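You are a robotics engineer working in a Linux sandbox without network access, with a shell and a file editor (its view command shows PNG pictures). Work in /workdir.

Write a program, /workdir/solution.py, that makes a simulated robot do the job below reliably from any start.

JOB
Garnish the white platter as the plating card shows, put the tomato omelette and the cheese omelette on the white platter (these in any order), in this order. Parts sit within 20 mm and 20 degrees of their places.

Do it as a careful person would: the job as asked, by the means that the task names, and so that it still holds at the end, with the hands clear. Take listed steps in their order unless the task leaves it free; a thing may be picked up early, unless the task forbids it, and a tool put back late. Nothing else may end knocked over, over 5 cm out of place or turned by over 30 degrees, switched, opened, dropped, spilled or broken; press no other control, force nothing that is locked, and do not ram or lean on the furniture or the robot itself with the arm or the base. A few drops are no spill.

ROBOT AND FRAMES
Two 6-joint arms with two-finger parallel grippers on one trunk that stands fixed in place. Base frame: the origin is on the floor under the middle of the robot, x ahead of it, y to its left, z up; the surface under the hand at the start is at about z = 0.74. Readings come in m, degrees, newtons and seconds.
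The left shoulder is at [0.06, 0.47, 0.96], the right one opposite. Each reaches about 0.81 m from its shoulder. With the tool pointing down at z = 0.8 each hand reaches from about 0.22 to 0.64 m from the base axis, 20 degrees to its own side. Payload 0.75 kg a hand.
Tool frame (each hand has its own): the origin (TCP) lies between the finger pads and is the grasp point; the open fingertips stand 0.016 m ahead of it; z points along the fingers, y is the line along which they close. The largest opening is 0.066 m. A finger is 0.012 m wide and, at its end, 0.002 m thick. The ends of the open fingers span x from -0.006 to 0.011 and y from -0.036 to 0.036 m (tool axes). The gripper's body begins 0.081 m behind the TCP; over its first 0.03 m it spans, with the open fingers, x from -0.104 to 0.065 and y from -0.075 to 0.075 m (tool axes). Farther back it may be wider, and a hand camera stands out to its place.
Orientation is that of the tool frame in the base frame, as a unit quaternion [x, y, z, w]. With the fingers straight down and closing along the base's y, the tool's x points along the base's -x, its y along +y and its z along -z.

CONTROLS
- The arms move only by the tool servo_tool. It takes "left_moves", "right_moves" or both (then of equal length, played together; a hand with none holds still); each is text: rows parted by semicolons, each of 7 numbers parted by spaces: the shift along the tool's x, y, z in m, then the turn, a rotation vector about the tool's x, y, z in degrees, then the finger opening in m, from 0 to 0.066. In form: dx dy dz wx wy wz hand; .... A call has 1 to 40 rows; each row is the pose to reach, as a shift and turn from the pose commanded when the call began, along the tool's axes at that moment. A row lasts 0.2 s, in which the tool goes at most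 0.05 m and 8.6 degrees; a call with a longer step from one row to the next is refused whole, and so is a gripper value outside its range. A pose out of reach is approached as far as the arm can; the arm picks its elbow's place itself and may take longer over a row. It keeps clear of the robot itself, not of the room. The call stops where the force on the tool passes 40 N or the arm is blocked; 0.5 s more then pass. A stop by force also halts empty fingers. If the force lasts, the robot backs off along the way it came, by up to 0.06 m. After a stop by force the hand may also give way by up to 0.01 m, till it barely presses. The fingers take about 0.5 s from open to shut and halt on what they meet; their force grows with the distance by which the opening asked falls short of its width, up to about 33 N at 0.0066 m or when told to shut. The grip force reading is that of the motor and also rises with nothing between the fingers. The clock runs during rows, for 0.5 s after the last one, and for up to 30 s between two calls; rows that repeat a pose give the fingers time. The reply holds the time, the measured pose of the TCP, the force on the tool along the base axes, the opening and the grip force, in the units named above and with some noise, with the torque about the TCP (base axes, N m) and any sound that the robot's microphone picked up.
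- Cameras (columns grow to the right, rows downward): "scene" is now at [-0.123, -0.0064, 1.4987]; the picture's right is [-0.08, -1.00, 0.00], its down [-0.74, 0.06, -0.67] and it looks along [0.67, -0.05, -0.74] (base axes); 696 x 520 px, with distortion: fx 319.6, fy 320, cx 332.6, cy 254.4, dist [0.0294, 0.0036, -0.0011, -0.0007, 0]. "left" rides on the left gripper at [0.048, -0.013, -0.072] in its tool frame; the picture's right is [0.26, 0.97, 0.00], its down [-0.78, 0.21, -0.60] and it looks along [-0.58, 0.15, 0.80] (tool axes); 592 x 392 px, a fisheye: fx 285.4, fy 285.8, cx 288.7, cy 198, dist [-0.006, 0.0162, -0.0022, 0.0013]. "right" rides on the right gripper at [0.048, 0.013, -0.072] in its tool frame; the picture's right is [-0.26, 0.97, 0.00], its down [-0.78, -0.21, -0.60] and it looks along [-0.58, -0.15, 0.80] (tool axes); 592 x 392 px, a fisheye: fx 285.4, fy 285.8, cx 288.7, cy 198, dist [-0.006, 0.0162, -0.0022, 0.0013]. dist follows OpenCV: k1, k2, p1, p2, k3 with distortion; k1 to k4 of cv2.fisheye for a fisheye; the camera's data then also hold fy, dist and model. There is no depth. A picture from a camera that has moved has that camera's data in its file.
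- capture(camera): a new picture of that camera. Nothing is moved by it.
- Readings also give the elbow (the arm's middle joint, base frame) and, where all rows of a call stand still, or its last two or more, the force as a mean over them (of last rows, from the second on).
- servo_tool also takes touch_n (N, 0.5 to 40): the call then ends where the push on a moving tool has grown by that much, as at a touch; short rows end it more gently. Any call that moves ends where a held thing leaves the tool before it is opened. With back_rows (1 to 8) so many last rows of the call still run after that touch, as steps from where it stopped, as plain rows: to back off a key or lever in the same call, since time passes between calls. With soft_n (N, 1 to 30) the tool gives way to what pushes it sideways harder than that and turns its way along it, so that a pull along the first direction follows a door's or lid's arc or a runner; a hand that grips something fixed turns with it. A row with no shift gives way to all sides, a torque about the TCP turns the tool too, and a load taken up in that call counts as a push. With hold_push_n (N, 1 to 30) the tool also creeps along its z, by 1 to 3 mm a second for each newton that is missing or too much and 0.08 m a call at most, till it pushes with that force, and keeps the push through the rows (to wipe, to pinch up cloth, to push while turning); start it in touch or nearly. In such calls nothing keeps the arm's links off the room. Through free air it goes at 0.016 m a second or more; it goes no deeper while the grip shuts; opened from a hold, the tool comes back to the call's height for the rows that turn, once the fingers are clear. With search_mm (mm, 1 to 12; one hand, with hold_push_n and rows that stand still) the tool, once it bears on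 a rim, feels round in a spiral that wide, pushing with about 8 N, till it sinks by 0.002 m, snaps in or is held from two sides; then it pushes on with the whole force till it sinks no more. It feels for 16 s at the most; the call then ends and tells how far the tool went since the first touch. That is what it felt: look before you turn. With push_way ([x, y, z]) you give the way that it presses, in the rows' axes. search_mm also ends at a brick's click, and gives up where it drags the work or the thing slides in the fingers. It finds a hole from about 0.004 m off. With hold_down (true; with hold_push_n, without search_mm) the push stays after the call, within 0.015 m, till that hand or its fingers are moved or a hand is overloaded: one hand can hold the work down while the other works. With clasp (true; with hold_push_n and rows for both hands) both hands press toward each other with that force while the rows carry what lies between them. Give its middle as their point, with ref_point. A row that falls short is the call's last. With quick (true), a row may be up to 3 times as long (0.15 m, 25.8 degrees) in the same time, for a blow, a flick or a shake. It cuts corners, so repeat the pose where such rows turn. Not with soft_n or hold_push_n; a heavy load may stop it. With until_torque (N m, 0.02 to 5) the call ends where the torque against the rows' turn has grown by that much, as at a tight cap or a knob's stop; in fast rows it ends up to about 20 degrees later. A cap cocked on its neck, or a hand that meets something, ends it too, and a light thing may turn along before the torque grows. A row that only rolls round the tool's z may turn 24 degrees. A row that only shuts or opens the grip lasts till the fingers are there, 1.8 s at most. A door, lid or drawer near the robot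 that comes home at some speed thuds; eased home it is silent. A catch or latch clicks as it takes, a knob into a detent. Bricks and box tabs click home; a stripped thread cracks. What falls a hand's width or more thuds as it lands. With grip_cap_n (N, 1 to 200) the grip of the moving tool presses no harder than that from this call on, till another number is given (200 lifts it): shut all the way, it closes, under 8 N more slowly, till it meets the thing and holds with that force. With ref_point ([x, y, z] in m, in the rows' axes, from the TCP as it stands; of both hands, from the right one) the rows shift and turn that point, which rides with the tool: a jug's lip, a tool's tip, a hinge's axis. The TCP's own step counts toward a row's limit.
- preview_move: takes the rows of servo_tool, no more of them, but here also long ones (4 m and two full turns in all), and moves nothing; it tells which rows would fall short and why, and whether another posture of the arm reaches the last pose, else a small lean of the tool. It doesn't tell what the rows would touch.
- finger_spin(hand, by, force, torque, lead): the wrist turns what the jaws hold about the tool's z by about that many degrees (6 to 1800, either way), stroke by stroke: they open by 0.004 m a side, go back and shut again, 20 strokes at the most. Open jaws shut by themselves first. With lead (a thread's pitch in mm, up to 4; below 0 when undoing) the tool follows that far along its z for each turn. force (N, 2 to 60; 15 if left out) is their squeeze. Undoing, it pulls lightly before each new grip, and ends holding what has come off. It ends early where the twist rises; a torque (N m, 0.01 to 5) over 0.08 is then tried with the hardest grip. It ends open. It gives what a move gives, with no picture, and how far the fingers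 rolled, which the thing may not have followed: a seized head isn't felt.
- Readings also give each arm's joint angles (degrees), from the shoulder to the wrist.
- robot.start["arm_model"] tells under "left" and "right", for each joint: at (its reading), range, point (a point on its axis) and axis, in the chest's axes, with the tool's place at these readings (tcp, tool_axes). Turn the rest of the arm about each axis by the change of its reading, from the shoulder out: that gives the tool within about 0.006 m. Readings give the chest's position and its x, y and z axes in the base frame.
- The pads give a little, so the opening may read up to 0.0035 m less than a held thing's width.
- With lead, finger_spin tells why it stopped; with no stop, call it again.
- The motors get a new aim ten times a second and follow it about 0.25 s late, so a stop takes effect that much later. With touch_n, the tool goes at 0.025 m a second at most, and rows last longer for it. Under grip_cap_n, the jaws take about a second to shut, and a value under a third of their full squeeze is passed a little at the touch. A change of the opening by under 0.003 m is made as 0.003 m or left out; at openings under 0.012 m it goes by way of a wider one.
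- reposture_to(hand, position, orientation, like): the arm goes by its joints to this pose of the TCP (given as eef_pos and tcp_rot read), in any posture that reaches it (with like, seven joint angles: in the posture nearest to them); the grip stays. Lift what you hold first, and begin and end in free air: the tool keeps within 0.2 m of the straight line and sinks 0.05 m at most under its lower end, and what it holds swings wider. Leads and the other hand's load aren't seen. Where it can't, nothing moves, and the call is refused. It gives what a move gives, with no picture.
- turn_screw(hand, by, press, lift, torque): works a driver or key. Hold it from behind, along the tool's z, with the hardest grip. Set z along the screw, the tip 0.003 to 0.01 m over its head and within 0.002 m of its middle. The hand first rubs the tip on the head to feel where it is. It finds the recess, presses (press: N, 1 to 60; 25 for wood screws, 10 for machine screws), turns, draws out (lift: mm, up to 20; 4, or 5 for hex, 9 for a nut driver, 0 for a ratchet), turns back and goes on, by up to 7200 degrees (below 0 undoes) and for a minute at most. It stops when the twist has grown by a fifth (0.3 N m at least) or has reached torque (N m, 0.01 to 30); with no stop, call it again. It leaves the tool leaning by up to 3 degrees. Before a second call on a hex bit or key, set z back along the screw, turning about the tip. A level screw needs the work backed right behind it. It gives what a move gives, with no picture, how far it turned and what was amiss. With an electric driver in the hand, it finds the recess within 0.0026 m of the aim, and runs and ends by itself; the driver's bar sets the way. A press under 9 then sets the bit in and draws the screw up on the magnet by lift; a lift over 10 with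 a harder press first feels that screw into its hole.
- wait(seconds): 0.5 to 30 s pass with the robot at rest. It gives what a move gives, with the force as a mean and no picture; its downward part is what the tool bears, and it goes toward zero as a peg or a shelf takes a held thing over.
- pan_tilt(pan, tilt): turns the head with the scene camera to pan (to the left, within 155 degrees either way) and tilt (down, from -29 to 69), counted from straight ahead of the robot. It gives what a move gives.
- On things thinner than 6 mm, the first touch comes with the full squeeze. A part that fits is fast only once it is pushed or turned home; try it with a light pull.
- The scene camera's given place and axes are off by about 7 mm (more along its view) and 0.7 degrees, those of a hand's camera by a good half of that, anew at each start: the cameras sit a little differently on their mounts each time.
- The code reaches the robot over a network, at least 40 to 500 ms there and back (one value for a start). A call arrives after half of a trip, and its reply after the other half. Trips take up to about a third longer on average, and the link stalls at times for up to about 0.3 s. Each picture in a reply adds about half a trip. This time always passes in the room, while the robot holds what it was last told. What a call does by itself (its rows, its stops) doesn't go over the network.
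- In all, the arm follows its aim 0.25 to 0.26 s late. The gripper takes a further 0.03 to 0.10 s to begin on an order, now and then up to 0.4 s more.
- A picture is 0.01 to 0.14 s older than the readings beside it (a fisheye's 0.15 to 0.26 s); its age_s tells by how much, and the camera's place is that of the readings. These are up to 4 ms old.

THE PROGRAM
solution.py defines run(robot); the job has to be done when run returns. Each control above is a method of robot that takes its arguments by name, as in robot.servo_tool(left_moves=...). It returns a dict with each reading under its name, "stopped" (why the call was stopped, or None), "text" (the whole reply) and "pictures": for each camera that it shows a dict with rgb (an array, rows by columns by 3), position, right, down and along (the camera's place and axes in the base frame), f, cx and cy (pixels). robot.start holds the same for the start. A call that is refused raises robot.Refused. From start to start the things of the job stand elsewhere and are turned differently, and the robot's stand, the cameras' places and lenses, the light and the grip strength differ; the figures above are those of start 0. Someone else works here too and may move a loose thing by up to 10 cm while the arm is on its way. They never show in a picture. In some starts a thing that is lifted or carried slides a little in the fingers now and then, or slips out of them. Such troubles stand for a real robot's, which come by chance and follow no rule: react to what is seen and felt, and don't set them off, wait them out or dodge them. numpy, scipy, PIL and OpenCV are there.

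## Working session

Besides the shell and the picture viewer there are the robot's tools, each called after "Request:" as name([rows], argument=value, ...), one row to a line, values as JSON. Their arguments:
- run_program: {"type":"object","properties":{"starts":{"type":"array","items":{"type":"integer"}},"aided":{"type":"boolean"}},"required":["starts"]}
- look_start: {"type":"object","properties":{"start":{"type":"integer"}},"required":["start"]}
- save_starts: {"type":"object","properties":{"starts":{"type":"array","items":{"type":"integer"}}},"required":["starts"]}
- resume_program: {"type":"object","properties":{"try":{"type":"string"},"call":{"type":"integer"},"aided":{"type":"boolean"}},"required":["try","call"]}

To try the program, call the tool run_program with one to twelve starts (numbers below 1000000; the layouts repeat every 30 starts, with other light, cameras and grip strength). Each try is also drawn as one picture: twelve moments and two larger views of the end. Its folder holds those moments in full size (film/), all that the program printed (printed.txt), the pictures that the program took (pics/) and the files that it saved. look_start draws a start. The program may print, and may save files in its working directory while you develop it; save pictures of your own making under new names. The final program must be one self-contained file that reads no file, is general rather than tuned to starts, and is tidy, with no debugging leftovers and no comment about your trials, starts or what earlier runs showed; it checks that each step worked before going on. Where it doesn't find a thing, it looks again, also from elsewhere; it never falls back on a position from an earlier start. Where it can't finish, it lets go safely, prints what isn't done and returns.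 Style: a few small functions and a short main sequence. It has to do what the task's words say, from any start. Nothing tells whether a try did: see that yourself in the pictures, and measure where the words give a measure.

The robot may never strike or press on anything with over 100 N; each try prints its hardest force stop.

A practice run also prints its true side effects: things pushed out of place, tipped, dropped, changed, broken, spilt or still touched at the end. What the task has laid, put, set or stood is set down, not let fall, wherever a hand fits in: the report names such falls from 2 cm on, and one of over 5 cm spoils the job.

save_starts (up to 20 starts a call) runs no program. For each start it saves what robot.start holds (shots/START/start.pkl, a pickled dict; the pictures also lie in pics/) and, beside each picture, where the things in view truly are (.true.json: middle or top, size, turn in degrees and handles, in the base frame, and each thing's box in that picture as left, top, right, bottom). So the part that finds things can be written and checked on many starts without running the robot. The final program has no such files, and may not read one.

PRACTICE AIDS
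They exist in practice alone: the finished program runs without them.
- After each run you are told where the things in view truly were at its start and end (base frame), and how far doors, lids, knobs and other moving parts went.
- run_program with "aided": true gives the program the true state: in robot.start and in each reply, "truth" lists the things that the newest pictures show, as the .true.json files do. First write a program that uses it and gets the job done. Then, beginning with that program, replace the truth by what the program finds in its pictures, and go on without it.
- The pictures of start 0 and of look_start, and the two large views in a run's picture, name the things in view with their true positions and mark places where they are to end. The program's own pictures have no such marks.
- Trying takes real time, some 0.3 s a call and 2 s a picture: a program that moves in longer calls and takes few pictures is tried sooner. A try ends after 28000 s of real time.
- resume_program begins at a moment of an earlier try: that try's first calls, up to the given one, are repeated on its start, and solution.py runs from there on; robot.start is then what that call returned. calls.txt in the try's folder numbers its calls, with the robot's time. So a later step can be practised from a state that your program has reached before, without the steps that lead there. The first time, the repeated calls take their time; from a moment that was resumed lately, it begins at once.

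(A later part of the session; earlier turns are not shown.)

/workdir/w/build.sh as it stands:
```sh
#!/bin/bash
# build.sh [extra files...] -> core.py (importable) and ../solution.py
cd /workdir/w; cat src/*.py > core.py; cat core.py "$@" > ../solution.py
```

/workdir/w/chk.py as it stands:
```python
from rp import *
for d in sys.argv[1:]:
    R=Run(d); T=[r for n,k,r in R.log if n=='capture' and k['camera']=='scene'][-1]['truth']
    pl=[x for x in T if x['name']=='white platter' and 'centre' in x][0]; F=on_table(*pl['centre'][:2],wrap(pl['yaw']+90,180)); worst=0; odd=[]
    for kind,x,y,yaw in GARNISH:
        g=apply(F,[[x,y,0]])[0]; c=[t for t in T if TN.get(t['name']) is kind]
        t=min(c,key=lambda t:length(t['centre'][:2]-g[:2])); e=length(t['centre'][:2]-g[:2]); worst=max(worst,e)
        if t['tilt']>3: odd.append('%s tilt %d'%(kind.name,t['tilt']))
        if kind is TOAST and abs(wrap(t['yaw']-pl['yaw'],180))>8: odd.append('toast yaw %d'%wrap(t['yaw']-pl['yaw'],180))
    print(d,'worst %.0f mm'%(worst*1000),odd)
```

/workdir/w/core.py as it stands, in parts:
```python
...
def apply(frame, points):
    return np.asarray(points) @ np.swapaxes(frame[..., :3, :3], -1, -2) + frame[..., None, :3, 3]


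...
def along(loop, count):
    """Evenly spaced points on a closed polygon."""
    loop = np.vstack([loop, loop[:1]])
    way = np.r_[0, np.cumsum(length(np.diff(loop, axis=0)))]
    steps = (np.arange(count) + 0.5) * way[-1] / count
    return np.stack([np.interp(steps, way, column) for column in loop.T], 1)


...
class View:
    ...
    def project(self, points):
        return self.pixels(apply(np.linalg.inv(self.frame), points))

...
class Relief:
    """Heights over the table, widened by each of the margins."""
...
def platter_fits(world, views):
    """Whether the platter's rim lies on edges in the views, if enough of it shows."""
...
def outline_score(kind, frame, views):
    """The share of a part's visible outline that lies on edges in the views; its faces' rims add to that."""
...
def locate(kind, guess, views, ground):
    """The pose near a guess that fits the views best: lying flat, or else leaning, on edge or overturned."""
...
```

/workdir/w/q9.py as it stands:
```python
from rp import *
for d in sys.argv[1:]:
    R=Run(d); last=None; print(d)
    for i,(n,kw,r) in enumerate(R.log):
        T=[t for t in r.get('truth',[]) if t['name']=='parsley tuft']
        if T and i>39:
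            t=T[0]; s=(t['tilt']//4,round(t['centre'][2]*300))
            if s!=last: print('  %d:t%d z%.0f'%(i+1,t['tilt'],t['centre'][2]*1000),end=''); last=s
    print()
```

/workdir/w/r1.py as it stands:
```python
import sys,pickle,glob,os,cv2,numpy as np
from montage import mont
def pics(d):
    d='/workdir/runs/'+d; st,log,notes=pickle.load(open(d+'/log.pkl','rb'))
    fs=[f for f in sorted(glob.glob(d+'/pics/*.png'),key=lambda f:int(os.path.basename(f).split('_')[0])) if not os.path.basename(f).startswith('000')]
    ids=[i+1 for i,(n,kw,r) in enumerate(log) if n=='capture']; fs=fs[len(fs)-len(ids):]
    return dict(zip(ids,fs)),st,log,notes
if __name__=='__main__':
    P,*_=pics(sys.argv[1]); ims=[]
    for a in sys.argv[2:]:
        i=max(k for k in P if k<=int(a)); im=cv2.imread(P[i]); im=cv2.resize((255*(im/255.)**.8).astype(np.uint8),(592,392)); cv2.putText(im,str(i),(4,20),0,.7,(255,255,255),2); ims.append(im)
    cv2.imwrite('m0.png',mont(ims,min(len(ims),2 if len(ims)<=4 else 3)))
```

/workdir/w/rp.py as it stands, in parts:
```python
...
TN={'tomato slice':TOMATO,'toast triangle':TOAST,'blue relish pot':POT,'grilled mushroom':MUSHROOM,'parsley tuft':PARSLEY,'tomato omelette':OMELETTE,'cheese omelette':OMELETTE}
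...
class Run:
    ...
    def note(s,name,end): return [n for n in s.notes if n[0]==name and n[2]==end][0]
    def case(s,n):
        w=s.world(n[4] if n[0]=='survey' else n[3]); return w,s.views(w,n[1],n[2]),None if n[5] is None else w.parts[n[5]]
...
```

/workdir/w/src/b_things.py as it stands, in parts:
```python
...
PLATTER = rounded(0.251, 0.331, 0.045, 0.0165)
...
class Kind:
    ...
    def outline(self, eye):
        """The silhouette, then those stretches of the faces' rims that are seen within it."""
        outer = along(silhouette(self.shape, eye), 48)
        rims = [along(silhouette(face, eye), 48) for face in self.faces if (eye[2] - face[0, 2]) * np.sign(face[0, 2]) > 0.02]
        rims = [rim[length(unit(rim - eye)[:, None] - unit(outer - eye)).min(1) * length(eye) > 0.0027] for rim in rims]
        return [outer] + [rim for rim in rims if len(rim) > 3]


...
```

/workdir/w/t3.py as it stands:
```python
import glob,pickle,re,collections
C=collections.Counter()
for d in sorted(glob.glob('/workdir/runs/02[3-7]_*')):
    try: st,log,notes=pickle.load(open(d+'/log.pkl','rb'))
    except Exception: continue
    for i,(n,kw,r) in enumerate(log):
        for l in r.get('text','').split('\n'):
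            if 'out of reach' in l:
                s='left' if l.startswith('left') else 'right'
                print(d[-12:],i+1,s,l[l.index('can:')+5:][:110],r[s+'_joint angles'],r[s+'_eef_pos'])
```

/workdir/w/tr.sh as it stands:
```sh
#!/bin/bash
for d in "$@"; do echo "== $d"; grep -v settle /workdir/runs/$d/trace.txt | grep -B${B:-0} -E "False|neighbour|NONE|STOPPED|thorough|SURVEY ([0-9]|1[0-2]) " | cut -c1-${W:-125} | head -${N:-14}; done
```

Request:
run_program(starts=[184,214,244,196,226,264,299,150,165,167], aided=true)

```text
start 184: the program ran to its end; ended at 1057 s after 583 calls; force stops 0; side effects: none; picture: runs/029_start184/film.png
truly, at the start (base frame, m): white platter middle [0.398, -0.074, 0.748], turned -91.0 degrees; tomato slice middle [0.445, -0.355, 0.758], turned -118.0 degrees; tomato slice middle [0.377, -0.55, 0.746], turned 141.0 degrees; tomato slice middle [0.326, -0.365, 0.758], turned -83.0 degrees; tomato slice middle [0.471, -0.541, 0.746], turned -138.0 degrees; grilled mushroom middle [0.524, -0.429, 0.762], turned 105.0 degrees; grilled mushroom middle [0.374, -0.293, 0.762], turned 25.0 degrees; grilled mushroom middle [0.594, -0.234, 0.75], turned -101.0 degrees; toast triangle middle [0.513, -0.3, 0.759], turned 98.0 degrees; toast triangle middle [0.566, -0.147, 0.759], turned -96.0 degrees; blue relish pot middle [0.644, -0.476, 0.753], turned -13.0 degrees; parsley tuft middle [0.666, -0.396, 0.751], turned -87.0 degrees; tomato omelette middle [0.455, 0.297, 0.787]; white platter top [0.398, -0.074, 0.746], turned -91.0 degrees; cheese omelette middle [0.455, 0.193, 0.788]; omelette iron lid middle [0.559, 0.245, 0.876], turned to 104.0 degrees (shut 0.0, open 104.0)
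truly, at the end (base frame, m): white platter middle [0.398, -0.075, 0.748], turned -90.0 degrees; tomato slice middle [0.475, 0.038, 0.752], turned -135.0 degrees; tomato slice middle [0.324, 0.039, 0.752], turned 143.0 degrees; tomato slice middle [0.427, 0.039, 0.752], turned -119.0 degrees; tomato slice middle [0.374, 0.039, 0.752], turned -109.0 degrees; grilled mushroom middle [0.32, -0.191, 0.756], turned 103.0 degrees; grilled mushroom middle [0.415, -0.191, 0.756], turned 28.0 degrees; grilled mushroom middle [0.366, -0.193, 0.756], turned -116.0 degrees; toast triangle middle [0.476, -0.116, 0.753], turned 89.0 degrees; toast triangle middle [0.479, -0.037, 0.753], turned 89.0 degrees; blue relish pot middle [0.469, -0.187, 0.759], turned 4.0 degrees; parsley tuft middle [0.313, -0.078, 0.757], turned -177.0 degrees; tomato omelette middle [0.396, -0.029, 0.757]; white platter top [0.398, -0.075, 0.746], turned -90.0 degrees; cheese omelette middle [0.386, -0.106, 0.758]; stoneware mixing bowl middle [0.42, 0.65, 0.945], turned 90.0 degrees
truly, parts that move: omelette iron lid turns from 0 (shut) to 104 (open) degrees: 104 at the start, 104 to 104 on the way, 104 at the end
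The platter is ready.
calls 583 {'survey': 3, 'pick_up': 16, 'put_down': 16} 772s 447 MB

start 214: the program ran to its end; ended at 1090 s after 629 calls; force stops 0; side effects: none; picture: runs/029_start214/film.png
truly, at the start (base frame, m): white platter middle [0.398, -0.074, 0.748], turned -91.0 degrees; tomato slice middle [0.445, -0.355, 0.758], turned -118.0 degrees; tomato slice middle [0.377, -0.55, 0.746], turned 141.0 degrees; tomato slice middle [0.326, -0.365, 0.758], turned -83.0 degrees; tomato slice middle [0.471, -0.541, 0.746], turned -138.0 degrees; grilled mushroom middle [0.524, -0.429, 0.762], turned 105.0 degrees; grilled mushroom middle [0.374, -0.293, 0.762], turned 25.0 degrees; grilled mushroom middle [0.594, -0.234, 0.75], turned -101.0 degrees; toast triangle middle [0.513, -0.3, 0.759], turned 98.0 degrees; toast triangle middle [0.566, -0.147, 0.759], turned -96.0 degrees; blue relish pot middle [0.644, -0.476, 0.753], turned -13.0 degrees; parsley tuft middle [0.666, -0.396, 0.751], turned -87.0 degrees; tomato omelette middle [0.455, 0.297, 0.787]; white platter top [0.398, -0.074, 0.746], turned -91.0 degrees; cheese omelette middle [0.455, 0.193, 0.788]; omelette iron lid middle [0.559, 0.245, 0.876], turned to 104.0 degrees (shut 0.0, open 104.0)
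truly, at the end (base frame, m): white platter middle [0.398, -0.076, 0.748], turned -90.0 degrees; tomato slice middle [0.424, 0.039, 0.752], turned -119.0 degrees; tomato slice middle [0.323, 0.037, 0.752], turned 147.0 degrees; tomato slice middle [0.475, 0.038, 0.752], turned -104.0 degrees; tomato slice middle [0.372, 0.038, 0.752], turned -118.0 degrees; grilled mushroom middle [0.319, -0.193, 0.756], turned 101.0 degrees; grilled mushroom middle [0.414, -0.192, 0.756], turned 28.0 degrees; grilled mushroom middle [0.366, -0.193, 0.756], turned -115.0 degrees; toast triangle middle [0.477, -0.117, 0.753], turned 89.0 degrees; toast triangle middle [0.477, -0.039, 0.753], turned 89.0 degrees; blue relish pot middle [0.47, -0.188, 0.759], turned 12.0 degrees; parsley tuft middle [0.313, -0.078, 0.757], turned -180.0 degrees; tomato omelette middle [0.394, -0.03, 0.757]; white platter top [0.398, -0.076, 0.746], turned -90.0 degrees; cheese omelette middle [0.387, -0.108, 0.757]; stoneware mixing bowl middle [0.42, 0.65, 0.945], turned 90.0 degrees
truly, parts that move: omelette iron lid turns from 0 (shut) to 104 (open) degrees: 104 at the start, 104 to 104 on the way, 104 at the end
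The platter is ready.
calls 629 {'survey': 4, 'pick_up': 16, 'put_down': 16} 807s 444 MB

start 244: the program ran to its end; ended at 1213 s after 638 calls; force stops 0; side effects: none; picture: runs/029_start244/film.png
truly, at the start (base frame, m): white platter middle [0.398, -0.074, 0.748], turned -91.0 degrees; tomato slice middle [0.445, -0.355, 0.758], turned -118.0 degrees; tomato slice middle [0.377, -0.55, 0.746], turned 141.0 degrees; tomato slice middle [0.326, -0.365, 0.758], turned -83.0 degrees; tomato slice middle [0.471, -0.541, 0.746], turned -138.0 degrees; grilled mushroom middle [0.524, -0.429, 0.762], turned 105.0 degrees; grilled mushroom middle [0.374, -0.293, 0.762], turned 25.0 degrees; grilled mushroom middle [0.594, -0.234, 0.75], turned -101.0 degrees; toast triangle middle [0.513, -0.3, 0.759], turned 98.0 degrees; toast triangle middle [0.566, -0.147, 0.759], turned -96.0 degrees; blue relish pot middle [0.644, -0.476, 0.753], turned -13.0 degrees; parsley tuft middle [0.666, -0.396, 0.751], turned -87.0 degrees; tomato omelette middle [0.455, 0.297, 0.787]; white platter top [0.398, -0.074, 0.746], turned -91.0 degrees; cheese omelette middle [0.455, 0.193, 0.788]; green garnish board middle [0.455, -0.375, 0.746], turned -90.0 degrees
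truly, at the end (base frame, m): white platter middle [0.398, -0.076, 0.748], turned -91.0 degrees; tomato slice middle [0.476, 0.039, 0.752], turned -121.0 degrees; tomato slice middle [0.324, 0.038, 0.752], turned 156.0 degrees; tomato slice middle [0.422, 0.036, 0.752], turned -9.0 degrees; tomato slice middle [0.373, 0.039, 0.752], turned -134.0 degrees; grilled mushroom middle [0.318, -0.192, 0.756], turned 95.0 degrees; grilled mushroom middle [0.415, -0.191, 0.756], turned 29.0 degrees; grilled mushroom middle [0.365, -0.193, 0.756], turned -119.0 degrees; toast triangle middle [0.477, -0.117, 0.753], turned 89.0 degrees; toast triangle middle [0.477, -0.038, 0.753], turned 89.0 degrees; blue relish pot middle [0.468, -0.189, 0.759], turned 3.0 degrees; parsley tuft middle [0.314, -0.077, 0.757], turned -179.0 degrees; tomato omelette middle [0.395, -0.029, 0.757]; white platter top [0.398, -0.076, 0.746], turned -91.0 degrees; cheese omelette middle [0.388, -0.109, 0.757]; stoneware mixing bowl middle [0.42, 0.65, 0.945], turned 90.0 degrees
truly, parts that move: omelette iron lid turns from 0 (shut) to 104 (open) degrees: 104 at the start, 104 to 104 on the way, 104 at the end
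The platter is ready.
calls 638 {'survey': 3, 'pick_up': 17, 'put_down': 17} 813s 432 MB

start 196: the program ran to its end; ended at 1099 s after 666 calls; force stops 0; side effects: none; picture: runs/029_start196/film.png
truly, at the start (base frame, m): white platter middle [0.395, -0.071, 0.748], turned -89.0 degrees; tomato slice middle [0.285, -0.297, 0.754], turned 180.0 degrees; tomato slice middle [0.331, -0.525, 0.746], turned 93.0 degrees; tomato slice middle [0.581, -0.54, 0.746], turned 93.0 degrees; tomato slice middle [0.492, -0.552, 0.746], turned -53.0 degrees; grilled mushroom middle [0.425, -0.296, 0.762], turned 70.0 degrees; grilled mushroom middle [0.501, -0.375, 0.762], turned 31.0 degrees; grilled mushroom middle [0.302, -0.421, 0.762], turned 23.0 degrees; toast triangle middle [0.49, -0.295, 0.759], turned -99.0 degrees; toast triangle middle [0.591, -0.283, 0.759], turned 86.0 degrees; blue relish pot middle [0.626, -0.386, 0.761], turned 60.0 degrees; parsley tuft middle [0.63, -0.158, 0.751], turned 92.0 degrees; tomato omelette middle [0.455, 0.297, 0.787]; white platter top [0.395, -0.071, 0.746], turned -89.0 degrees; cheese omelette middle [0.455, 0.193, 0.788]; omelette iron lid middle [0.559, 0.245, 0.876], turned to 104.0 degrees (shut 0.0, open 104.0)
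truly, at the end (base frame, m): white platter middle [0.395, -0.072, 0.748], turned -89.0 degrees; tomato slice middle [0.468, 0.045, 0.752], turned 77.0 degrees; tomato slice middle [0.419, 0.043, 0.752], turned 70.0 degrees; tomato slice middle [0.319, 0.042, 0.752], turned 93.0 degrees; tomato slice middle [0.368, 0.041, 0.752], turned -45.0 degrees; grilled mushroom middle [0.415, -0.187, 0.756], turned 67.0 degrees; grilled mushroom middle [0.367, -0.189, 0.756], turned 28.0 degrees; grilled mushroom middle [0.32, -0.187, 0.756], turned 31.0 degrees; toast triangle middle [0.475, -0.031, 0.753], turned 90.0 degrees; toast triangle middle [0.476, -0.11, 0.753], turned 91.0 degrees; blue relish pot middle [0.467, -0.181, 0.759], turned 48.0 degrees; parsley tuft middle [0.31, -0.074, 0.757], turned 16.0 degrees; tomato omelette middle [0.39, -0.028, 0.757]; white platter top [0.395, -0.072, 0.746], turned -89.0 degrees; cheese omelette middle [0.383, -0.106, 0.757]; stoneware mixing bowl middle [0.42, 0.65, 0.945], turned 90.0 degrees
truly, parts that move: omelette iron lid turns from 0 (shut) to 104 (open) degrees: 104 at the start, 104 to 104 on the way, 104 at the end
The platter is ready.
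calls 666 {'survey': 4, 'pick_up': 17, 'put_down': 17} 808s 443 MB

start 226: the program ran to its end; ended at 985 s after 588 calls; force stops 0; side effects: none; picture: runs/029_start226/film.png
truly, at the start (base frame, m): white platter middle [0.395, -0.072, 0.748], turned -89.0 degrees; tomato slice middle [0.285, -0.297, 0.754], turned 180.0 degrees; tomato slice middle [0.33, -0.525, 0.746], turned 93.0 degrees; tomato slice middle [0.581, -0.541, 0.746], turned 93.0 degrees; tomato slice middle [0.492, -0.552, 0.746], turned -53.0 degrees; grilled mushroom middle [0.425, -0.296, 0.762], turned 70.0 degrees; grilled mushroom middle [0.501, -0.375, 0.762], turned 31.0 degrees; grilled mushroom middle [0.302, -0.421, 0.762], turned 23.0 degrees; toast triangle middle [0.489, -0.295, 0.759], turned -99.0 degrees; toast triangle middle [0.591, -0.283, 0.759], turned 85.0 degrees; blue relish pot middle [0.626, -0.386, 0.761], turned 60.0 degrees; parsley tuft middle [0.63, -0.158, 0.751], turned 92.0 degrees; tomato omelette middle [0.455, 0.296, 0.787]; white platter top [0.395, -0.072, 0.746], turned -89.0 degrees; cheese omelette middle [0.455, 0.193, 0.788]; green garnish board middle [0.455, -0.375, 0.746], turned -90.0 degrees
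truly, at the end (base frame, m): white platter middle [0.395, -0.072, 0.748], turned -89.0 degrees; tomato slice middle [0.47, 0.044, 0.752], turned 93.0 degrees; tomato slice middle [0.417, 0.04, 0.752], turned 74.0 degrees; tomato slice middle [0.317, 0.04, 0.752], turned 95.0 degrees; tomato slice middle [0.368, 0.041, 0.752], turned -44.0 degrees; grilled mushroom middle [0.415, -0.188, 0.756], turned 71.0 degrees; grilled mushroom middle [0.367, -0.191, 0.756], turned 16.0 degrees; grilled mushroom middle [0.322, -0.189, 0.756], turned 31.0 degrees; toast triangle middle [0.474, -0.03, 0.753], turned 91.0 degrees; toast triangle middle [0.475, -0.111, 0.753], turned 90.0 degrees; blue relish pot middle [0.465, -0.184, 0.759], turned 46.0 degrees; parsley tuft middle [0.31, -0.078, 0.757], turned -6.0 degrees; tomato omelette middle [0.391, -0.028, 0.757]; white platter top [0.395, -0.072, 0.746], turned -89.0 degrees; cheese omelette middle [0.385, -0.105, 0.758]; stoneware mixing bowl middle [0.42, 0.65, 0.945], turned 90.0 degrees
truly, parts that move: omelette iron lid turns from 0 (shut) to 104 (open) degrees: 104 at the start, 104 to 104 on the way, 104 at the end
The platter is ready.
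calls 588 {'survey': 3, 'pick_up': 15, 'put_down': 15} 714s 425 MB

start 264: the program ran to its end; ended at 947 s after 600 calls; force stops 0; side effects: none; picture: runs/029_start264/film.png
truly, at the start (base frame, m): white platter middle [0.502, -0.06, 0.748], turned -86.0 degrees; tomato slice middle [0.527, -0.303, 0.758], turned 65.0 degrees; tomato slice middle [0.473, -0.445, 0.758], turned 129.0 degrees; tomato slice middle [0.401, -0.445, 0.758], turned 13.0 degrees; tomato slice middle [0.619, -0.297, 0.758], turned 38.0 degrees; grilled mushroom middle [0.426, -0.241, 0.753], turned -1.0 degrees; grilled mushroom middle [0.421, -0.531, 0.75], turned 160.0 degrees; grilled mushroom middle [0.409, -0.333, 0.762], turned 55.0 degrees; toast triangle middle [0.497, -0.53, 0.747], turned 111.0 degrees; toast triangle middle [0.623, -0.376, 0.759], turned 171.0 degrees; blue relish pot middle [0.658, -0.51, 0.753], turned 96.0 degrees; parsley tuft middle [0.741, -0.457, 0.751], turned -166.0 degrees; tomato omelette middle [0.555, 0.297, 0.787]; white platter top [0.502, -0.06, 0.746], turned -86.0 degrees; cheese omelette middle [0.555, 0.193, 0.788]; omelette iron lid middle [0.659, 0.245, 0.876], turned to 104.0 degrees (shut 0.0, open 104.0)
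truly, at the end (base frame, m): white platter middle [0.501, -0.06, 0.748], turned -87.0 degrees; tomato slice middle [0.522, 0.06, 0.752], turned 55.0 degrees; tomato slice middle [0.473, 0.056, 0.752], turned 110.0 degrees; tomato slice middle [0.422, 0.051, 0.752], turned -10.0 degrees; tomato slice middle [0.573, 0.062, 0.752], turned 40.0 degrees; grilled mushroom middle [0.525, -0.174, 0.756], turned 30.0 degrees; grilled mushroom middle [0.433, -0.178, 0.756], turned 174.0 degrees; grilled mushroom middle [0.48, -0.175, 0.756], turned 57.0 degrees; toast triangle middle [0.587, -0.092, 0.753], turned 93.0 degrees; toast triangle middle [0.576, -0.011, 0.753], turned 104.0 degrees; blue relish pot middle [0.58, -0.165, 0.759], turned 82.0 degrees; parsley tuft middle [0.419, -0.061, 0.757], turned -148.0 degrees; tomato omelette middle [0.497, -0.016, 0.757]; white platter top [0.501, -0.06, 0.746], turned -87.0 degrees; cheese omelette middle [0.494, -0.093, 0.758]; stoneware mixing bowl middle [0.52, 0.65, 0.945], turned 90.0 degrees
truly, parts that move: omelette iron lid turns from 0 (shut) to 104 (open) degrees: 104 at the start, 104 to 104 on the way, 104 at the end
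The platter is ready.
calls 600 {'survey': 3, 'pick_up': 15, 'put_down': 15} 701s 290 MB

start 299: the program ran to its end; ended at 1077 s after 588 calls; force stops 0; side effects: none; picture: runs/029_start299/film.png
truly, at the start (base frame, m): white platter middle [0.457, -0.055, 0.748], turned -94.0 degrees; tomato slice middle [0.331, -0.414, 0.753], turned 4.0 degrees; tomato slice middle [0.422, -0.373, 0.758], turned 133.0 degrees; tomato slice middle [0.386, -0.484, 0.756], turned -68.0 degrees; tomato slice middle [0.614, -0.543, 0.746], turned 104.0 degrees; grilled mushroom middle [0.64, -0.146, 0.762], turned -91.0 degrees; grilled mushroom middle [0.537, -0.238, 0.752], turned 171.0 degrees; grilled mushroom middle [0.531, -0.497, 0.75], turned -163.0 degrees; toast triangle middle [0.549, -0.328, 0.759], turned -169.0 degrees; toast triangle middle [0.701, -0.416, 0.747], turned 86.0 degrees; blue relish pot middle [0.578, -0.43, 0.765], turned 176.0 degrees; parsley tuft middle [0.648, -0.299, 0.763], turned -70.0 degrees; tomato omelette middle [0.505, 0.296, 0.787]; white platter top [0.457, -0.055, 0.746], turned -94.0 degrees; cheese omelette middle [0.505, 0.193, 0.788]; green garnish board middle [0.505, -0.375, 0.746], turned -90.0 degrees
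truly, at the end (base frame, m): white platter middle [0.457, -0.055, 0.748], turned -94.0 degrees; tomato slice middle [0.488, 0.055, 0.752], turned -60.0 degrees; tomato slice middle [0.539, 0.051, 0.752], turned -139.0 degrees; tomato slice middle [0.44, 0.06, 0.752], turned 20.0 degrees; tomato slice middle [0.389, 0.061, 0.752], turned 117.0 degrees; grilled mushroom middle [0.416, -0.172, 0.756], turned -134.0 degrees; grilled mushroom middle [0.467, -0.173, 0.756], turned 105.0 degrees; grilled mushroom middle [0.371, -0.169, 0.756], turned 135.0 degrees; toast triangle middle [0.538, -0.024, 0.753], turned 86.0 degrees; toast triangle middle [0.532, -0.102, 0.753], turned 86.0 degrees; blue relish pot middle [0.521, -0.173, 0.759], turned 171.0 degrees; parsley tuft middle [0.372, -0.05, 0.757], turned -90.0 degrees; tomato omelette middle [0.457, -0.009, 0.757]; white platter top [0.457, -0.055, 0.746], turned -94.0 degrees; cheese omelette middle [0.444, -0.086, 0.757]; stoneware mixing bowl middle [0.47, 0.65, 0.945], turned 90.0 degrees
truly, parts that move: omelette iron lid turns from 0 (shut) to 104 (open) degrees: 104 at the start, 104 to 104 on the way, 104 at the end
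The platter is ready.
calls 588 {'survey': 3, 'pick_up': 15, 'put_down': 15} 769s 334 MB

start 150: the program ran to its end; ended at 966 s after 565 calls; force stops 0; side effects: none; picture: runs/029_start150/film.png
truly, at the start (base frame, m): white platter middle [0.511, -0.075, 0.748], turned -88.0 degrees; tomato slice middle [0.403, -0.294, 0.758], turned 80.0 degrees; tomato slice middle [0.436, -0.54, 0.746], turned 120.0 degrees; tomato slice middle [0.507, -0.385, 0.758], turned 140.0 degrees; tomato slice middle [0.503, -0.307, 0.758], turned -70.0 degrees; grilled mushroom middle [0.498, -0.454, 0.762], turned 28.0 degrees; grilled mushroom middle [0.672, -0.418, 0.762], turned 164.0 degrees; grilled mushroom middle [0.64, -0.492, 0.755], turned -148.0 degrees; toast triangle middle [0.593, -0.321, 0.759], turned -100.0 degrees; toast triangle middle [0.418, -0.39, 0.759], turned -161.0 degrees; blue relish pot middle [0.715, -0.513, 0.753], turned 85.0 degrees; parsley tuft middle [0.775, -0.395, 0.751], turned -32.0 degrees; tomato omelette middle [0.555, 0.297, 0.787]; white platter top [0.511, -0.075, 0.746], turned -88.0 degrees; cheese omelette middle [0.555, 0.193, 0.788]; green garnish board middle [0.555, -0.375, 0.746], turned -90.0 degrees
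truly, at the end (base frame, m): white platter middle [0.511, -0.075, 0.748], turned -88.0 degrees; tomato slice middle [0.528, 0.04, 0.752], turned 154.0 degrees; tomato slice middle [0.43, 0.036, 0.752], turned 139.0 degrees; tomato slice middle [0.481, 0.043, 0.752], turned 149.0 degrees; tomato slice middle [0.582, 0.043, 0.752], turned -111.0 degrees; grilled mushroom middle [0.531, -0.19, 0.756], turned 18.0 degrees; grilled mushroom middle [0.482, -0.194, 0.756], turned -179.0 degrees; grilled mushroom middle [0.435, -0.192, 0.756], turned -85.0 degrees; toast triangle middle [0.589, -0.031, 0.753], turned 86.0 degrees; toast triangle middle [0.591, -0.112, 0.753], turned 91.0 degrees; blue relish pot middle [0.584, -0.184, 0.759], turned 110.0 degrees; parsley tuft middle [0.428, -0.077, 0.757], turned -32.0 degrees; tomato omelette middle [0.506, -0.031, 0.757]; white platter top [0.511, -0.075, 0.746], turned -88.0 degrees; cheese omelette middle [0.502, -0.109, 0.757]; stoneware mixing bowl middle [0.52, 0.65, 0.945], turned 90.0 degrees
truly, parts that move: omelette iron lid turns from 0 (shut) to 104 (open) degrees: 104 at the start, 104 to 104 on the way, 104 at the end
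The platter is ready.
calls 565 {'survey': 4, 'pick_up': 14, 'put_down': 14} 739s 340 MB

start 165: the program ran to its end; ended at 1055 s after 545 calls; force stops 0; side effects: none; picture: runs/029_start165/film.png
truly, at the start (base frame, m): white platter middle [0.41, -0.051, 0.748], turned -93.0 degrees; tomato slice middle [0.345, -0.336, 0.758], turned 119.0 degrees; tomato slice middle [0.273, -0.364, 0.746], turned -175.0 degrees; tomato slice middle [0.309, -0.476, 0.758], turned 0.0 degrees; tomato slice middle [0.424, -0.28, 0.758], turned 103.0 degrees; grilled mushroom middle [0.39, -0.497, 0.75], turned -103.0 degrees; grilled mushroom middle [0.571, -0.507, 0.75], turned 169.0 degrees; grilled mushroom middle [0.442, -0.52, 0.75], turned 83.0 degrees; toast triangle middle [0.682, -0.366, 0.747], turned -76.0 degrees; toast triangle middle [0.504, -0.338, 0.759], turned -160.0 degrees; blue relish pot middle [0.603, -0.383, 0.765], turned 134.0 degrees; parsley tuft middle [0.631, -0.482, 0.751], turned 74.0 degrees; tomato omelette middle [0.455, 0.296, 0.787]; white platter top [0.41, -0.051, 0.746], turned -93.0 degrees; cheese omelette middle [0.455, 0.193, 0.788]; green garnish board middle [0.455, -0.375, 0.746], turned -90.0 degrees
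truly, at the end (base frame, m): white platter middle [0.363, -0.03, 0.748], turned -93.0 degrees; tomato slice middle [0.393, 0.081, 0.752], turned 162.0 degrees; tomato slice middle [0.345, 0.081, 0.752], turned 170.0 degrees; tomato slice middle [0.294, 0.084, 0.752], turned -33.0 degrees; tomato slice middle [0.443, 0.078, 0.752], turned 159.0 degrees; grilled mushroom middle [0.371, -0.149, 0.756], turned -154.0 degrees; grilled mushroom middle [0.279, -0.145, 0.756], turned 120.0 degrees; grilled mushroom middle [0.326, -0.145, 0.756], turned 50.0 degrees; toast triangle middle [0.441, -0.077, 0.753], turned 88.0 degrees; toast triangle middle [0.446, 0.007, 0.753], turned 86.0 degrees; blue relish pot middle [0.428, -0.147, 0.759], turned 140.0 degrees; parsley tuft middle [0.277, -0.029, 0.757], turned 88.0 degrees; tomato omelette middle [0.361, 0.016, 0.757]; white platter top [0.363, -0.03, 0.746], turned -93.0 degrees; cheese omelette middle [0.352, -0.064, 0.757]; stoneware mixing bowl middle [0.42, 0.65, 0.945], turned 90.0 degrees
truly, parts that move: omelette iron lid turns from 0 (shut) to 104 (open) degrees: 104 at the start, 104 to 104 on the way, 104 at the end
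The platter is ready.
calls 545 {'survey': 3, 'pick_up': 14, 'put_down': 14} 703s 368 MB

start 167: the program ran to its end; ended at 878 s after 527 calls; force stops 0; side effects: none; picture: runs/029_start167/film.png
truly, at the start (base frame, m): white platter middle [0.396, -0.068, 0.748], turned -89.0 degrees; tomato slice middle [0.279, -0.402, 0.753], turned -172.0 degrees; tomato slice middle [0.353, -0.376, 0.758], turned -88.0 degrees; tomato slice middle [0.355, -0.492, 0.754], turned 22.0 degrees; tomato slice middle [0.403, -0.307, 0.758], turned -70.0 degrees; grilled mushroom middle [0.543, -0.444, 0.762], turned 144.0 degrees; grilled mushroom middle [0.588, -0.229, 0.75], turned -173.0 degrees; grilled mushroom middle [0.283, -0.532, 0.75], turned 126.0 degrees; toast triangle middle [0.475, -0.33, 0.759], turned -82.0 degrees; toast triangle middle [0.646, -0.481, 0.747], turned -140.0 degrees; blue relish pot middle [0.514, -0.527, 0.753], turned -63.0 degrees; parsley tuft middle [0.626, -0.383, 0.757], turned 76.0 degrees; tomato omelette middle [0.455, 0.296, 0.787]; white platter top [0.396, -0.068, 0.746], turned -89.0 degrees; cheese omelette middle [0.455, 0.193, 0.788]; green garnish board middle [0.455, -0.375, 0.746], turned -90.0 degrees
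truly, at the end (base frame, m): white platter middle [0.396, -0.068, 0.748], turned -89.0 degrees; tomato slice middle [0.367, 0.044, 0.752], turned 135.0 degrees; tomato slice middle [0.419, 0.044, 0.752], turned -127.0 degrees; tomato slice middle [0.319, 0.044, 0.752], turned 5.0 degrees; tomato slice middle [0.471, 0.046, 0.752], turned -7.0 degrees; grilled mushroom middle [0.368, -0.184, 0.756], turned 133.0 degrees; grilled mushroom middle [0.412, -0.186, 0.756], turned 173.0 degrees; grilled mushroom middle [0.32, -0.185, 0.756], turned 138.0 degrees; toast triangle middle [0.474, -0.028, 0.753], turned 90.0 degrees; toast triangle middle [0.477, -0.108, 0.753], turned 91.0 degrees; blue relish pot middle [0.47, -0.18, 0.759], turned -64.0 degrees; parsley tuft middle [0.309, -0.069, 0.757], turned -145.0 degrees; tomato omelette middle [0.39, -0.02, 0.757]; white platter top [0.396, -0.068, 0.746], turned -89.0 degrees; cheese omelette middle [0.387, -0.102, 0.758]; stoneware mixing bowl middle [0.42, 0.65, 0.945], turned 90.0 degrees
truly, parts that move: omelette iron lid turns from 0 (shut) to 104 (open) degrees: 104 at the start, 104 to 104 on the way, 104 at the end
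The platter is ready.
calls 527 {'survey': 3, 'pick_up': 13, 'put_down': 13} 643s 343 MB
```

```bash
cd /workdir/w; cp -r src src_v29; R=$(cd ../runs; ls -d 029_*); python chk.py $R; ./tr.sh $R; python t3.py 2>/dev/null | grep 029 ; sed -i 's/02\[3-7\]_/029_/' t3.py; python t3.py | cut -c1-200
```

```text
029_start150 worst 6 mm []
029_start165 worst 4 mm []
029_start167 worst 2 mm []
029_start184 worst 4 mm []
029_start196 worst 4 mm []
029_start214 worst 3 mm []
029_start226 worst 5 mm []
029_start244 worst 4 mm []
029_start264 worst 6 mm ['toast yaw 11']
029_start299 worst 4 mm []
== 029_start150
 205 inspect toast triangle False 1.03 [585 -31 753] t0 y-93
== 029_start165
  39   STOPPED calibration [1, 1, 1, 1, 1, 0, 0, 0, 0, 1, 1, 1, 1, 0, 1, 1, 1, 1]
== 029_start167
== 029_start184
 378   plan thorough r c31.7 pick [323 -74 769] [142  56   0] o51 | place [156 -46  -2] o41 goal [391 -97 757] t0 y165
== 029_start196
 364   plan thorough r c32.3 pick [311 -81 768] [155  56   0] o51 | place [156 -46  -2] o41 goal [ 381 -106  757] t0 y165
--
 396 inspect parsley tuft False 0.93 [363 -98 757] t0 y165
--
 464   plan thorough r c31.8 pick [315 -84 769] [146  56   0] o51 | place [156 -46  -2] o41 goal [ 382 -107  757] t0 y165
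== 029_start214
  43 inspect tomato slice False 0.98 [ 453 -346  759] t0 y0
--
 417   plan thorough r c31.8 pick [323 -76 770] [146  56   0] o51 | place [156 -46  -2] o41 goal [ 392 -100  757] t0 y165
== 029_start226
 377   plan thorough r c32.4 pick [309 -81 768] [145  56   0] o51 | place [156 -46  -2] o41 goal [ 381 -106  757] t0 y165
== 029_start244
 429   plan thorough r c31.9 pick [320 -75 770] [146  56   0] o51 | place [156 -46  -2] o41 goal [390 -98 757] t0 y165
== 029_start264
== 029_start299
```

```bash
cd /workdir/w; python q9.py 029_start196; cat > t8.py <<'E'
from rp import *
R=Run(sys.argv[1]); n=R.note('inspect',int(sys.argv[2])); w,V,p=R.case(n)
seen=locate(p.kind,p.frame,V,Relief(w,without=p)); print([round(outline_score(p.kind,seen.frame,[v]),2) for v in V],platter_fits(w,V),seen.centre,p.centre,[ (t['centre'],t['tilt']) for t in R.log[n[2]-1][2].get('truth',[]) if TN.get(t['name']) is p.kind])
ims=[]
for v in V:
    im=v.lens['rgb'][...,::-1].copy()
    for q in np.vstack([*v.outline(p.kind,seen.frame),v.project(apply(w.platter,along(PLATTER,120)))]): cv2.circle(im,tuple(q.astype(int)),1,(255,255,0),-1)
    ims.append(im)
cv2.imwrite(sys.argv[3],np.hstack(ims))
E
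python t8.py 029_start150 205 a.png; python t8.py 029_start196 396 b.png; python t8.py 029_start214 43 c.png; python -c "
import cv2,numpy as np; cv2.imwrite('m0.png',np.vstack([cv2.imread(x+'.png') for x in 'abc']))"
```

```text
029_start196
  41:t180 z751  348:t179 z770  349:t179 z777  350:t179 z768  351:t179 z762  352:t179 z761  353:t180 z757  376:t179 z783  377:t80 z788  378:t79 z766  382:t83 z764  383:t85 z764  384:t89 z763  387:t87 z764  388:t82 z764  390:t78 z764  391:t180 z757  449:t179 z757  450:t179 z781  451:t179 z776  452:t179 z774  453:t179 z767  455:t179 z764  456:t179 z757  457:t180 z757  478:t180 z783  479:t78 z784  480:t78 z767  482:t81 z763  484:t52 z764  485:t49 z763  487:t47 z763  488:t0 z757  502:t1 z780  503:t0 z777  504:t0 z775  505:t0 z769  506:t1 z768  508:t1 z762  509:t1 z758
[np.float64(0.39), np.float64(1.01)] True [ 0.58373425 -0.02956508  0.7409705 ] [ 0.58519666 -0.0306264   0.753     ] [([0.589, -0.031, 0.753], 0), ([0.418, -0.39, 0.759], 0)]
[np.float64(0.15), np.float64(0.16)] True [ 0.3733917 -0.1037151  0.7572738] [ 0.36293825 -0.09820842  0.757     ] [([0.396, -0.113, 0.757], 180)]
[np.float64(1.03), np.float64(-0.03)] True [ 0.45407856 -0.34642569  0.75888679] [ 0.45257531 -0.34572939  0.75927084] [([0.417, -0.423, 0.758], 0), ([0.377, -0.55, 0.746], 0), ([0.326, -0.365, 0.758], 0), ([0.471, -0.541, 0.746], 0)]
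```

View /workdir/w/m0.png

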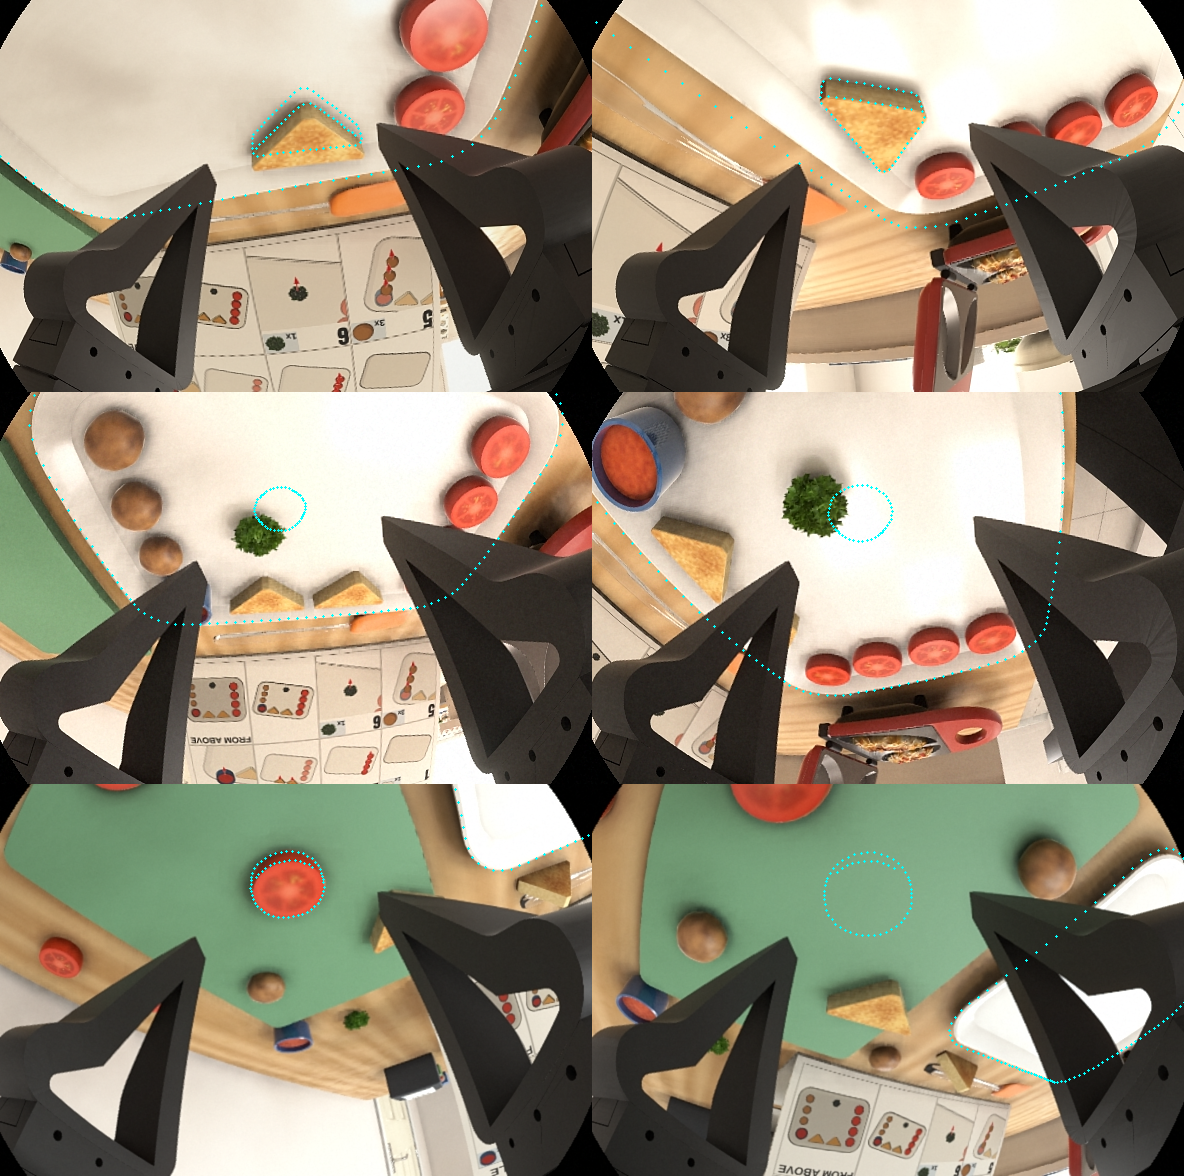

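```bash
cd /workdir/w; ./build.sh; python -m pyflakes ../solution.py; python -m pycodestyle --max-line-length=140 ../solution.py 2>&1 | head -30; awk 'length>130{print FILENAME": "FNR": "length}' src/*.py | wc -l; awk 'length>130{print FILENAME":"FNR": "$0}' src/*.py; wc -l ../solution.py
```

```text
python3.13: No module named pycodestyle
11
src/d_hand.py:42:         spin = wrap(np.degrees(np.arctan2((hinge * tool[..., :3, 0]).sum(-1), (hinge * tool[..., :3, 1]).sum(-1))) + twist) - twist
src/d_hand.py:44:         return (0.18 < span) & (span < 0.6) & (rise > 9.5) & (20 < bend) & (bend < 118) & (roll < 70) & (abs(spin) < 155) & (abs(twist) < 135)
src/f_world.py:122:     cost = abs(options[:, 0]) / 2 + abs(options[:, 1] - lean) + 800 * options[:, 2] + np.where(free & hand.reaches(poses), 0, np.inf)
src/g_find.py:17:         wood = (ground == TABLE) & (abs(self.grid[..., 0] - world.places[1, 0] - 0.07) < 0.25) & (abs(self.grid[..., 1] + 0.1) < 0.5)
src/g_find.py:38:             masks = [paint(np.zeros((2 * size + 1,) * 2), apply(turn(yaw), piece), CELL, 1, np.full(2, -size * CELL)) for piece in pieces]
src/g_find.py:156:         return max((fit_part(kind, start, views, spread, np.round(2 + scale * reaches)) for start in starts), key=lambda part: part.score)
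src/h_plan.py:29:     options = product([0] if kind.round else (0, 180), skews, range(-128, 129, 4 if thorough else 8), depths, (0, 4, 7)[:1 + 2 * (thorough and kind.round)])
src/h_plan.py:68:     strain = (wrap(yaw - hand.facing) / 110) ** 2 + ((lean - 8) / 45) ** 2 + (roll / 25) ** 2 + np.interp(span, (0.57, 0.6), (0, 1))
src/h_plan.py:69:     cost[usable] = costs.min(0) + strain + np.where(clearance[:, 0] > 0.002, np.interp(clearance[:, 1], (0, 0.015), (3, 0)), np.inf)
src/h_plan.py:108:     return Transfer(total[best], hand, spots[spot[place[0]]], picks[pick], places[place], widths[held[best]], pick_opening[pick], place_opening[place])
src/h_plan.py:124:             first = best(part, on_platter(world, kind, -0.01, y, yaw), (0, 16) if part.frame[2, 2] > 0.5 else (0, 16, 32, 44, 54, 66, 78))
1168 ../solution.py
python3.13: No module named pyflakes
```

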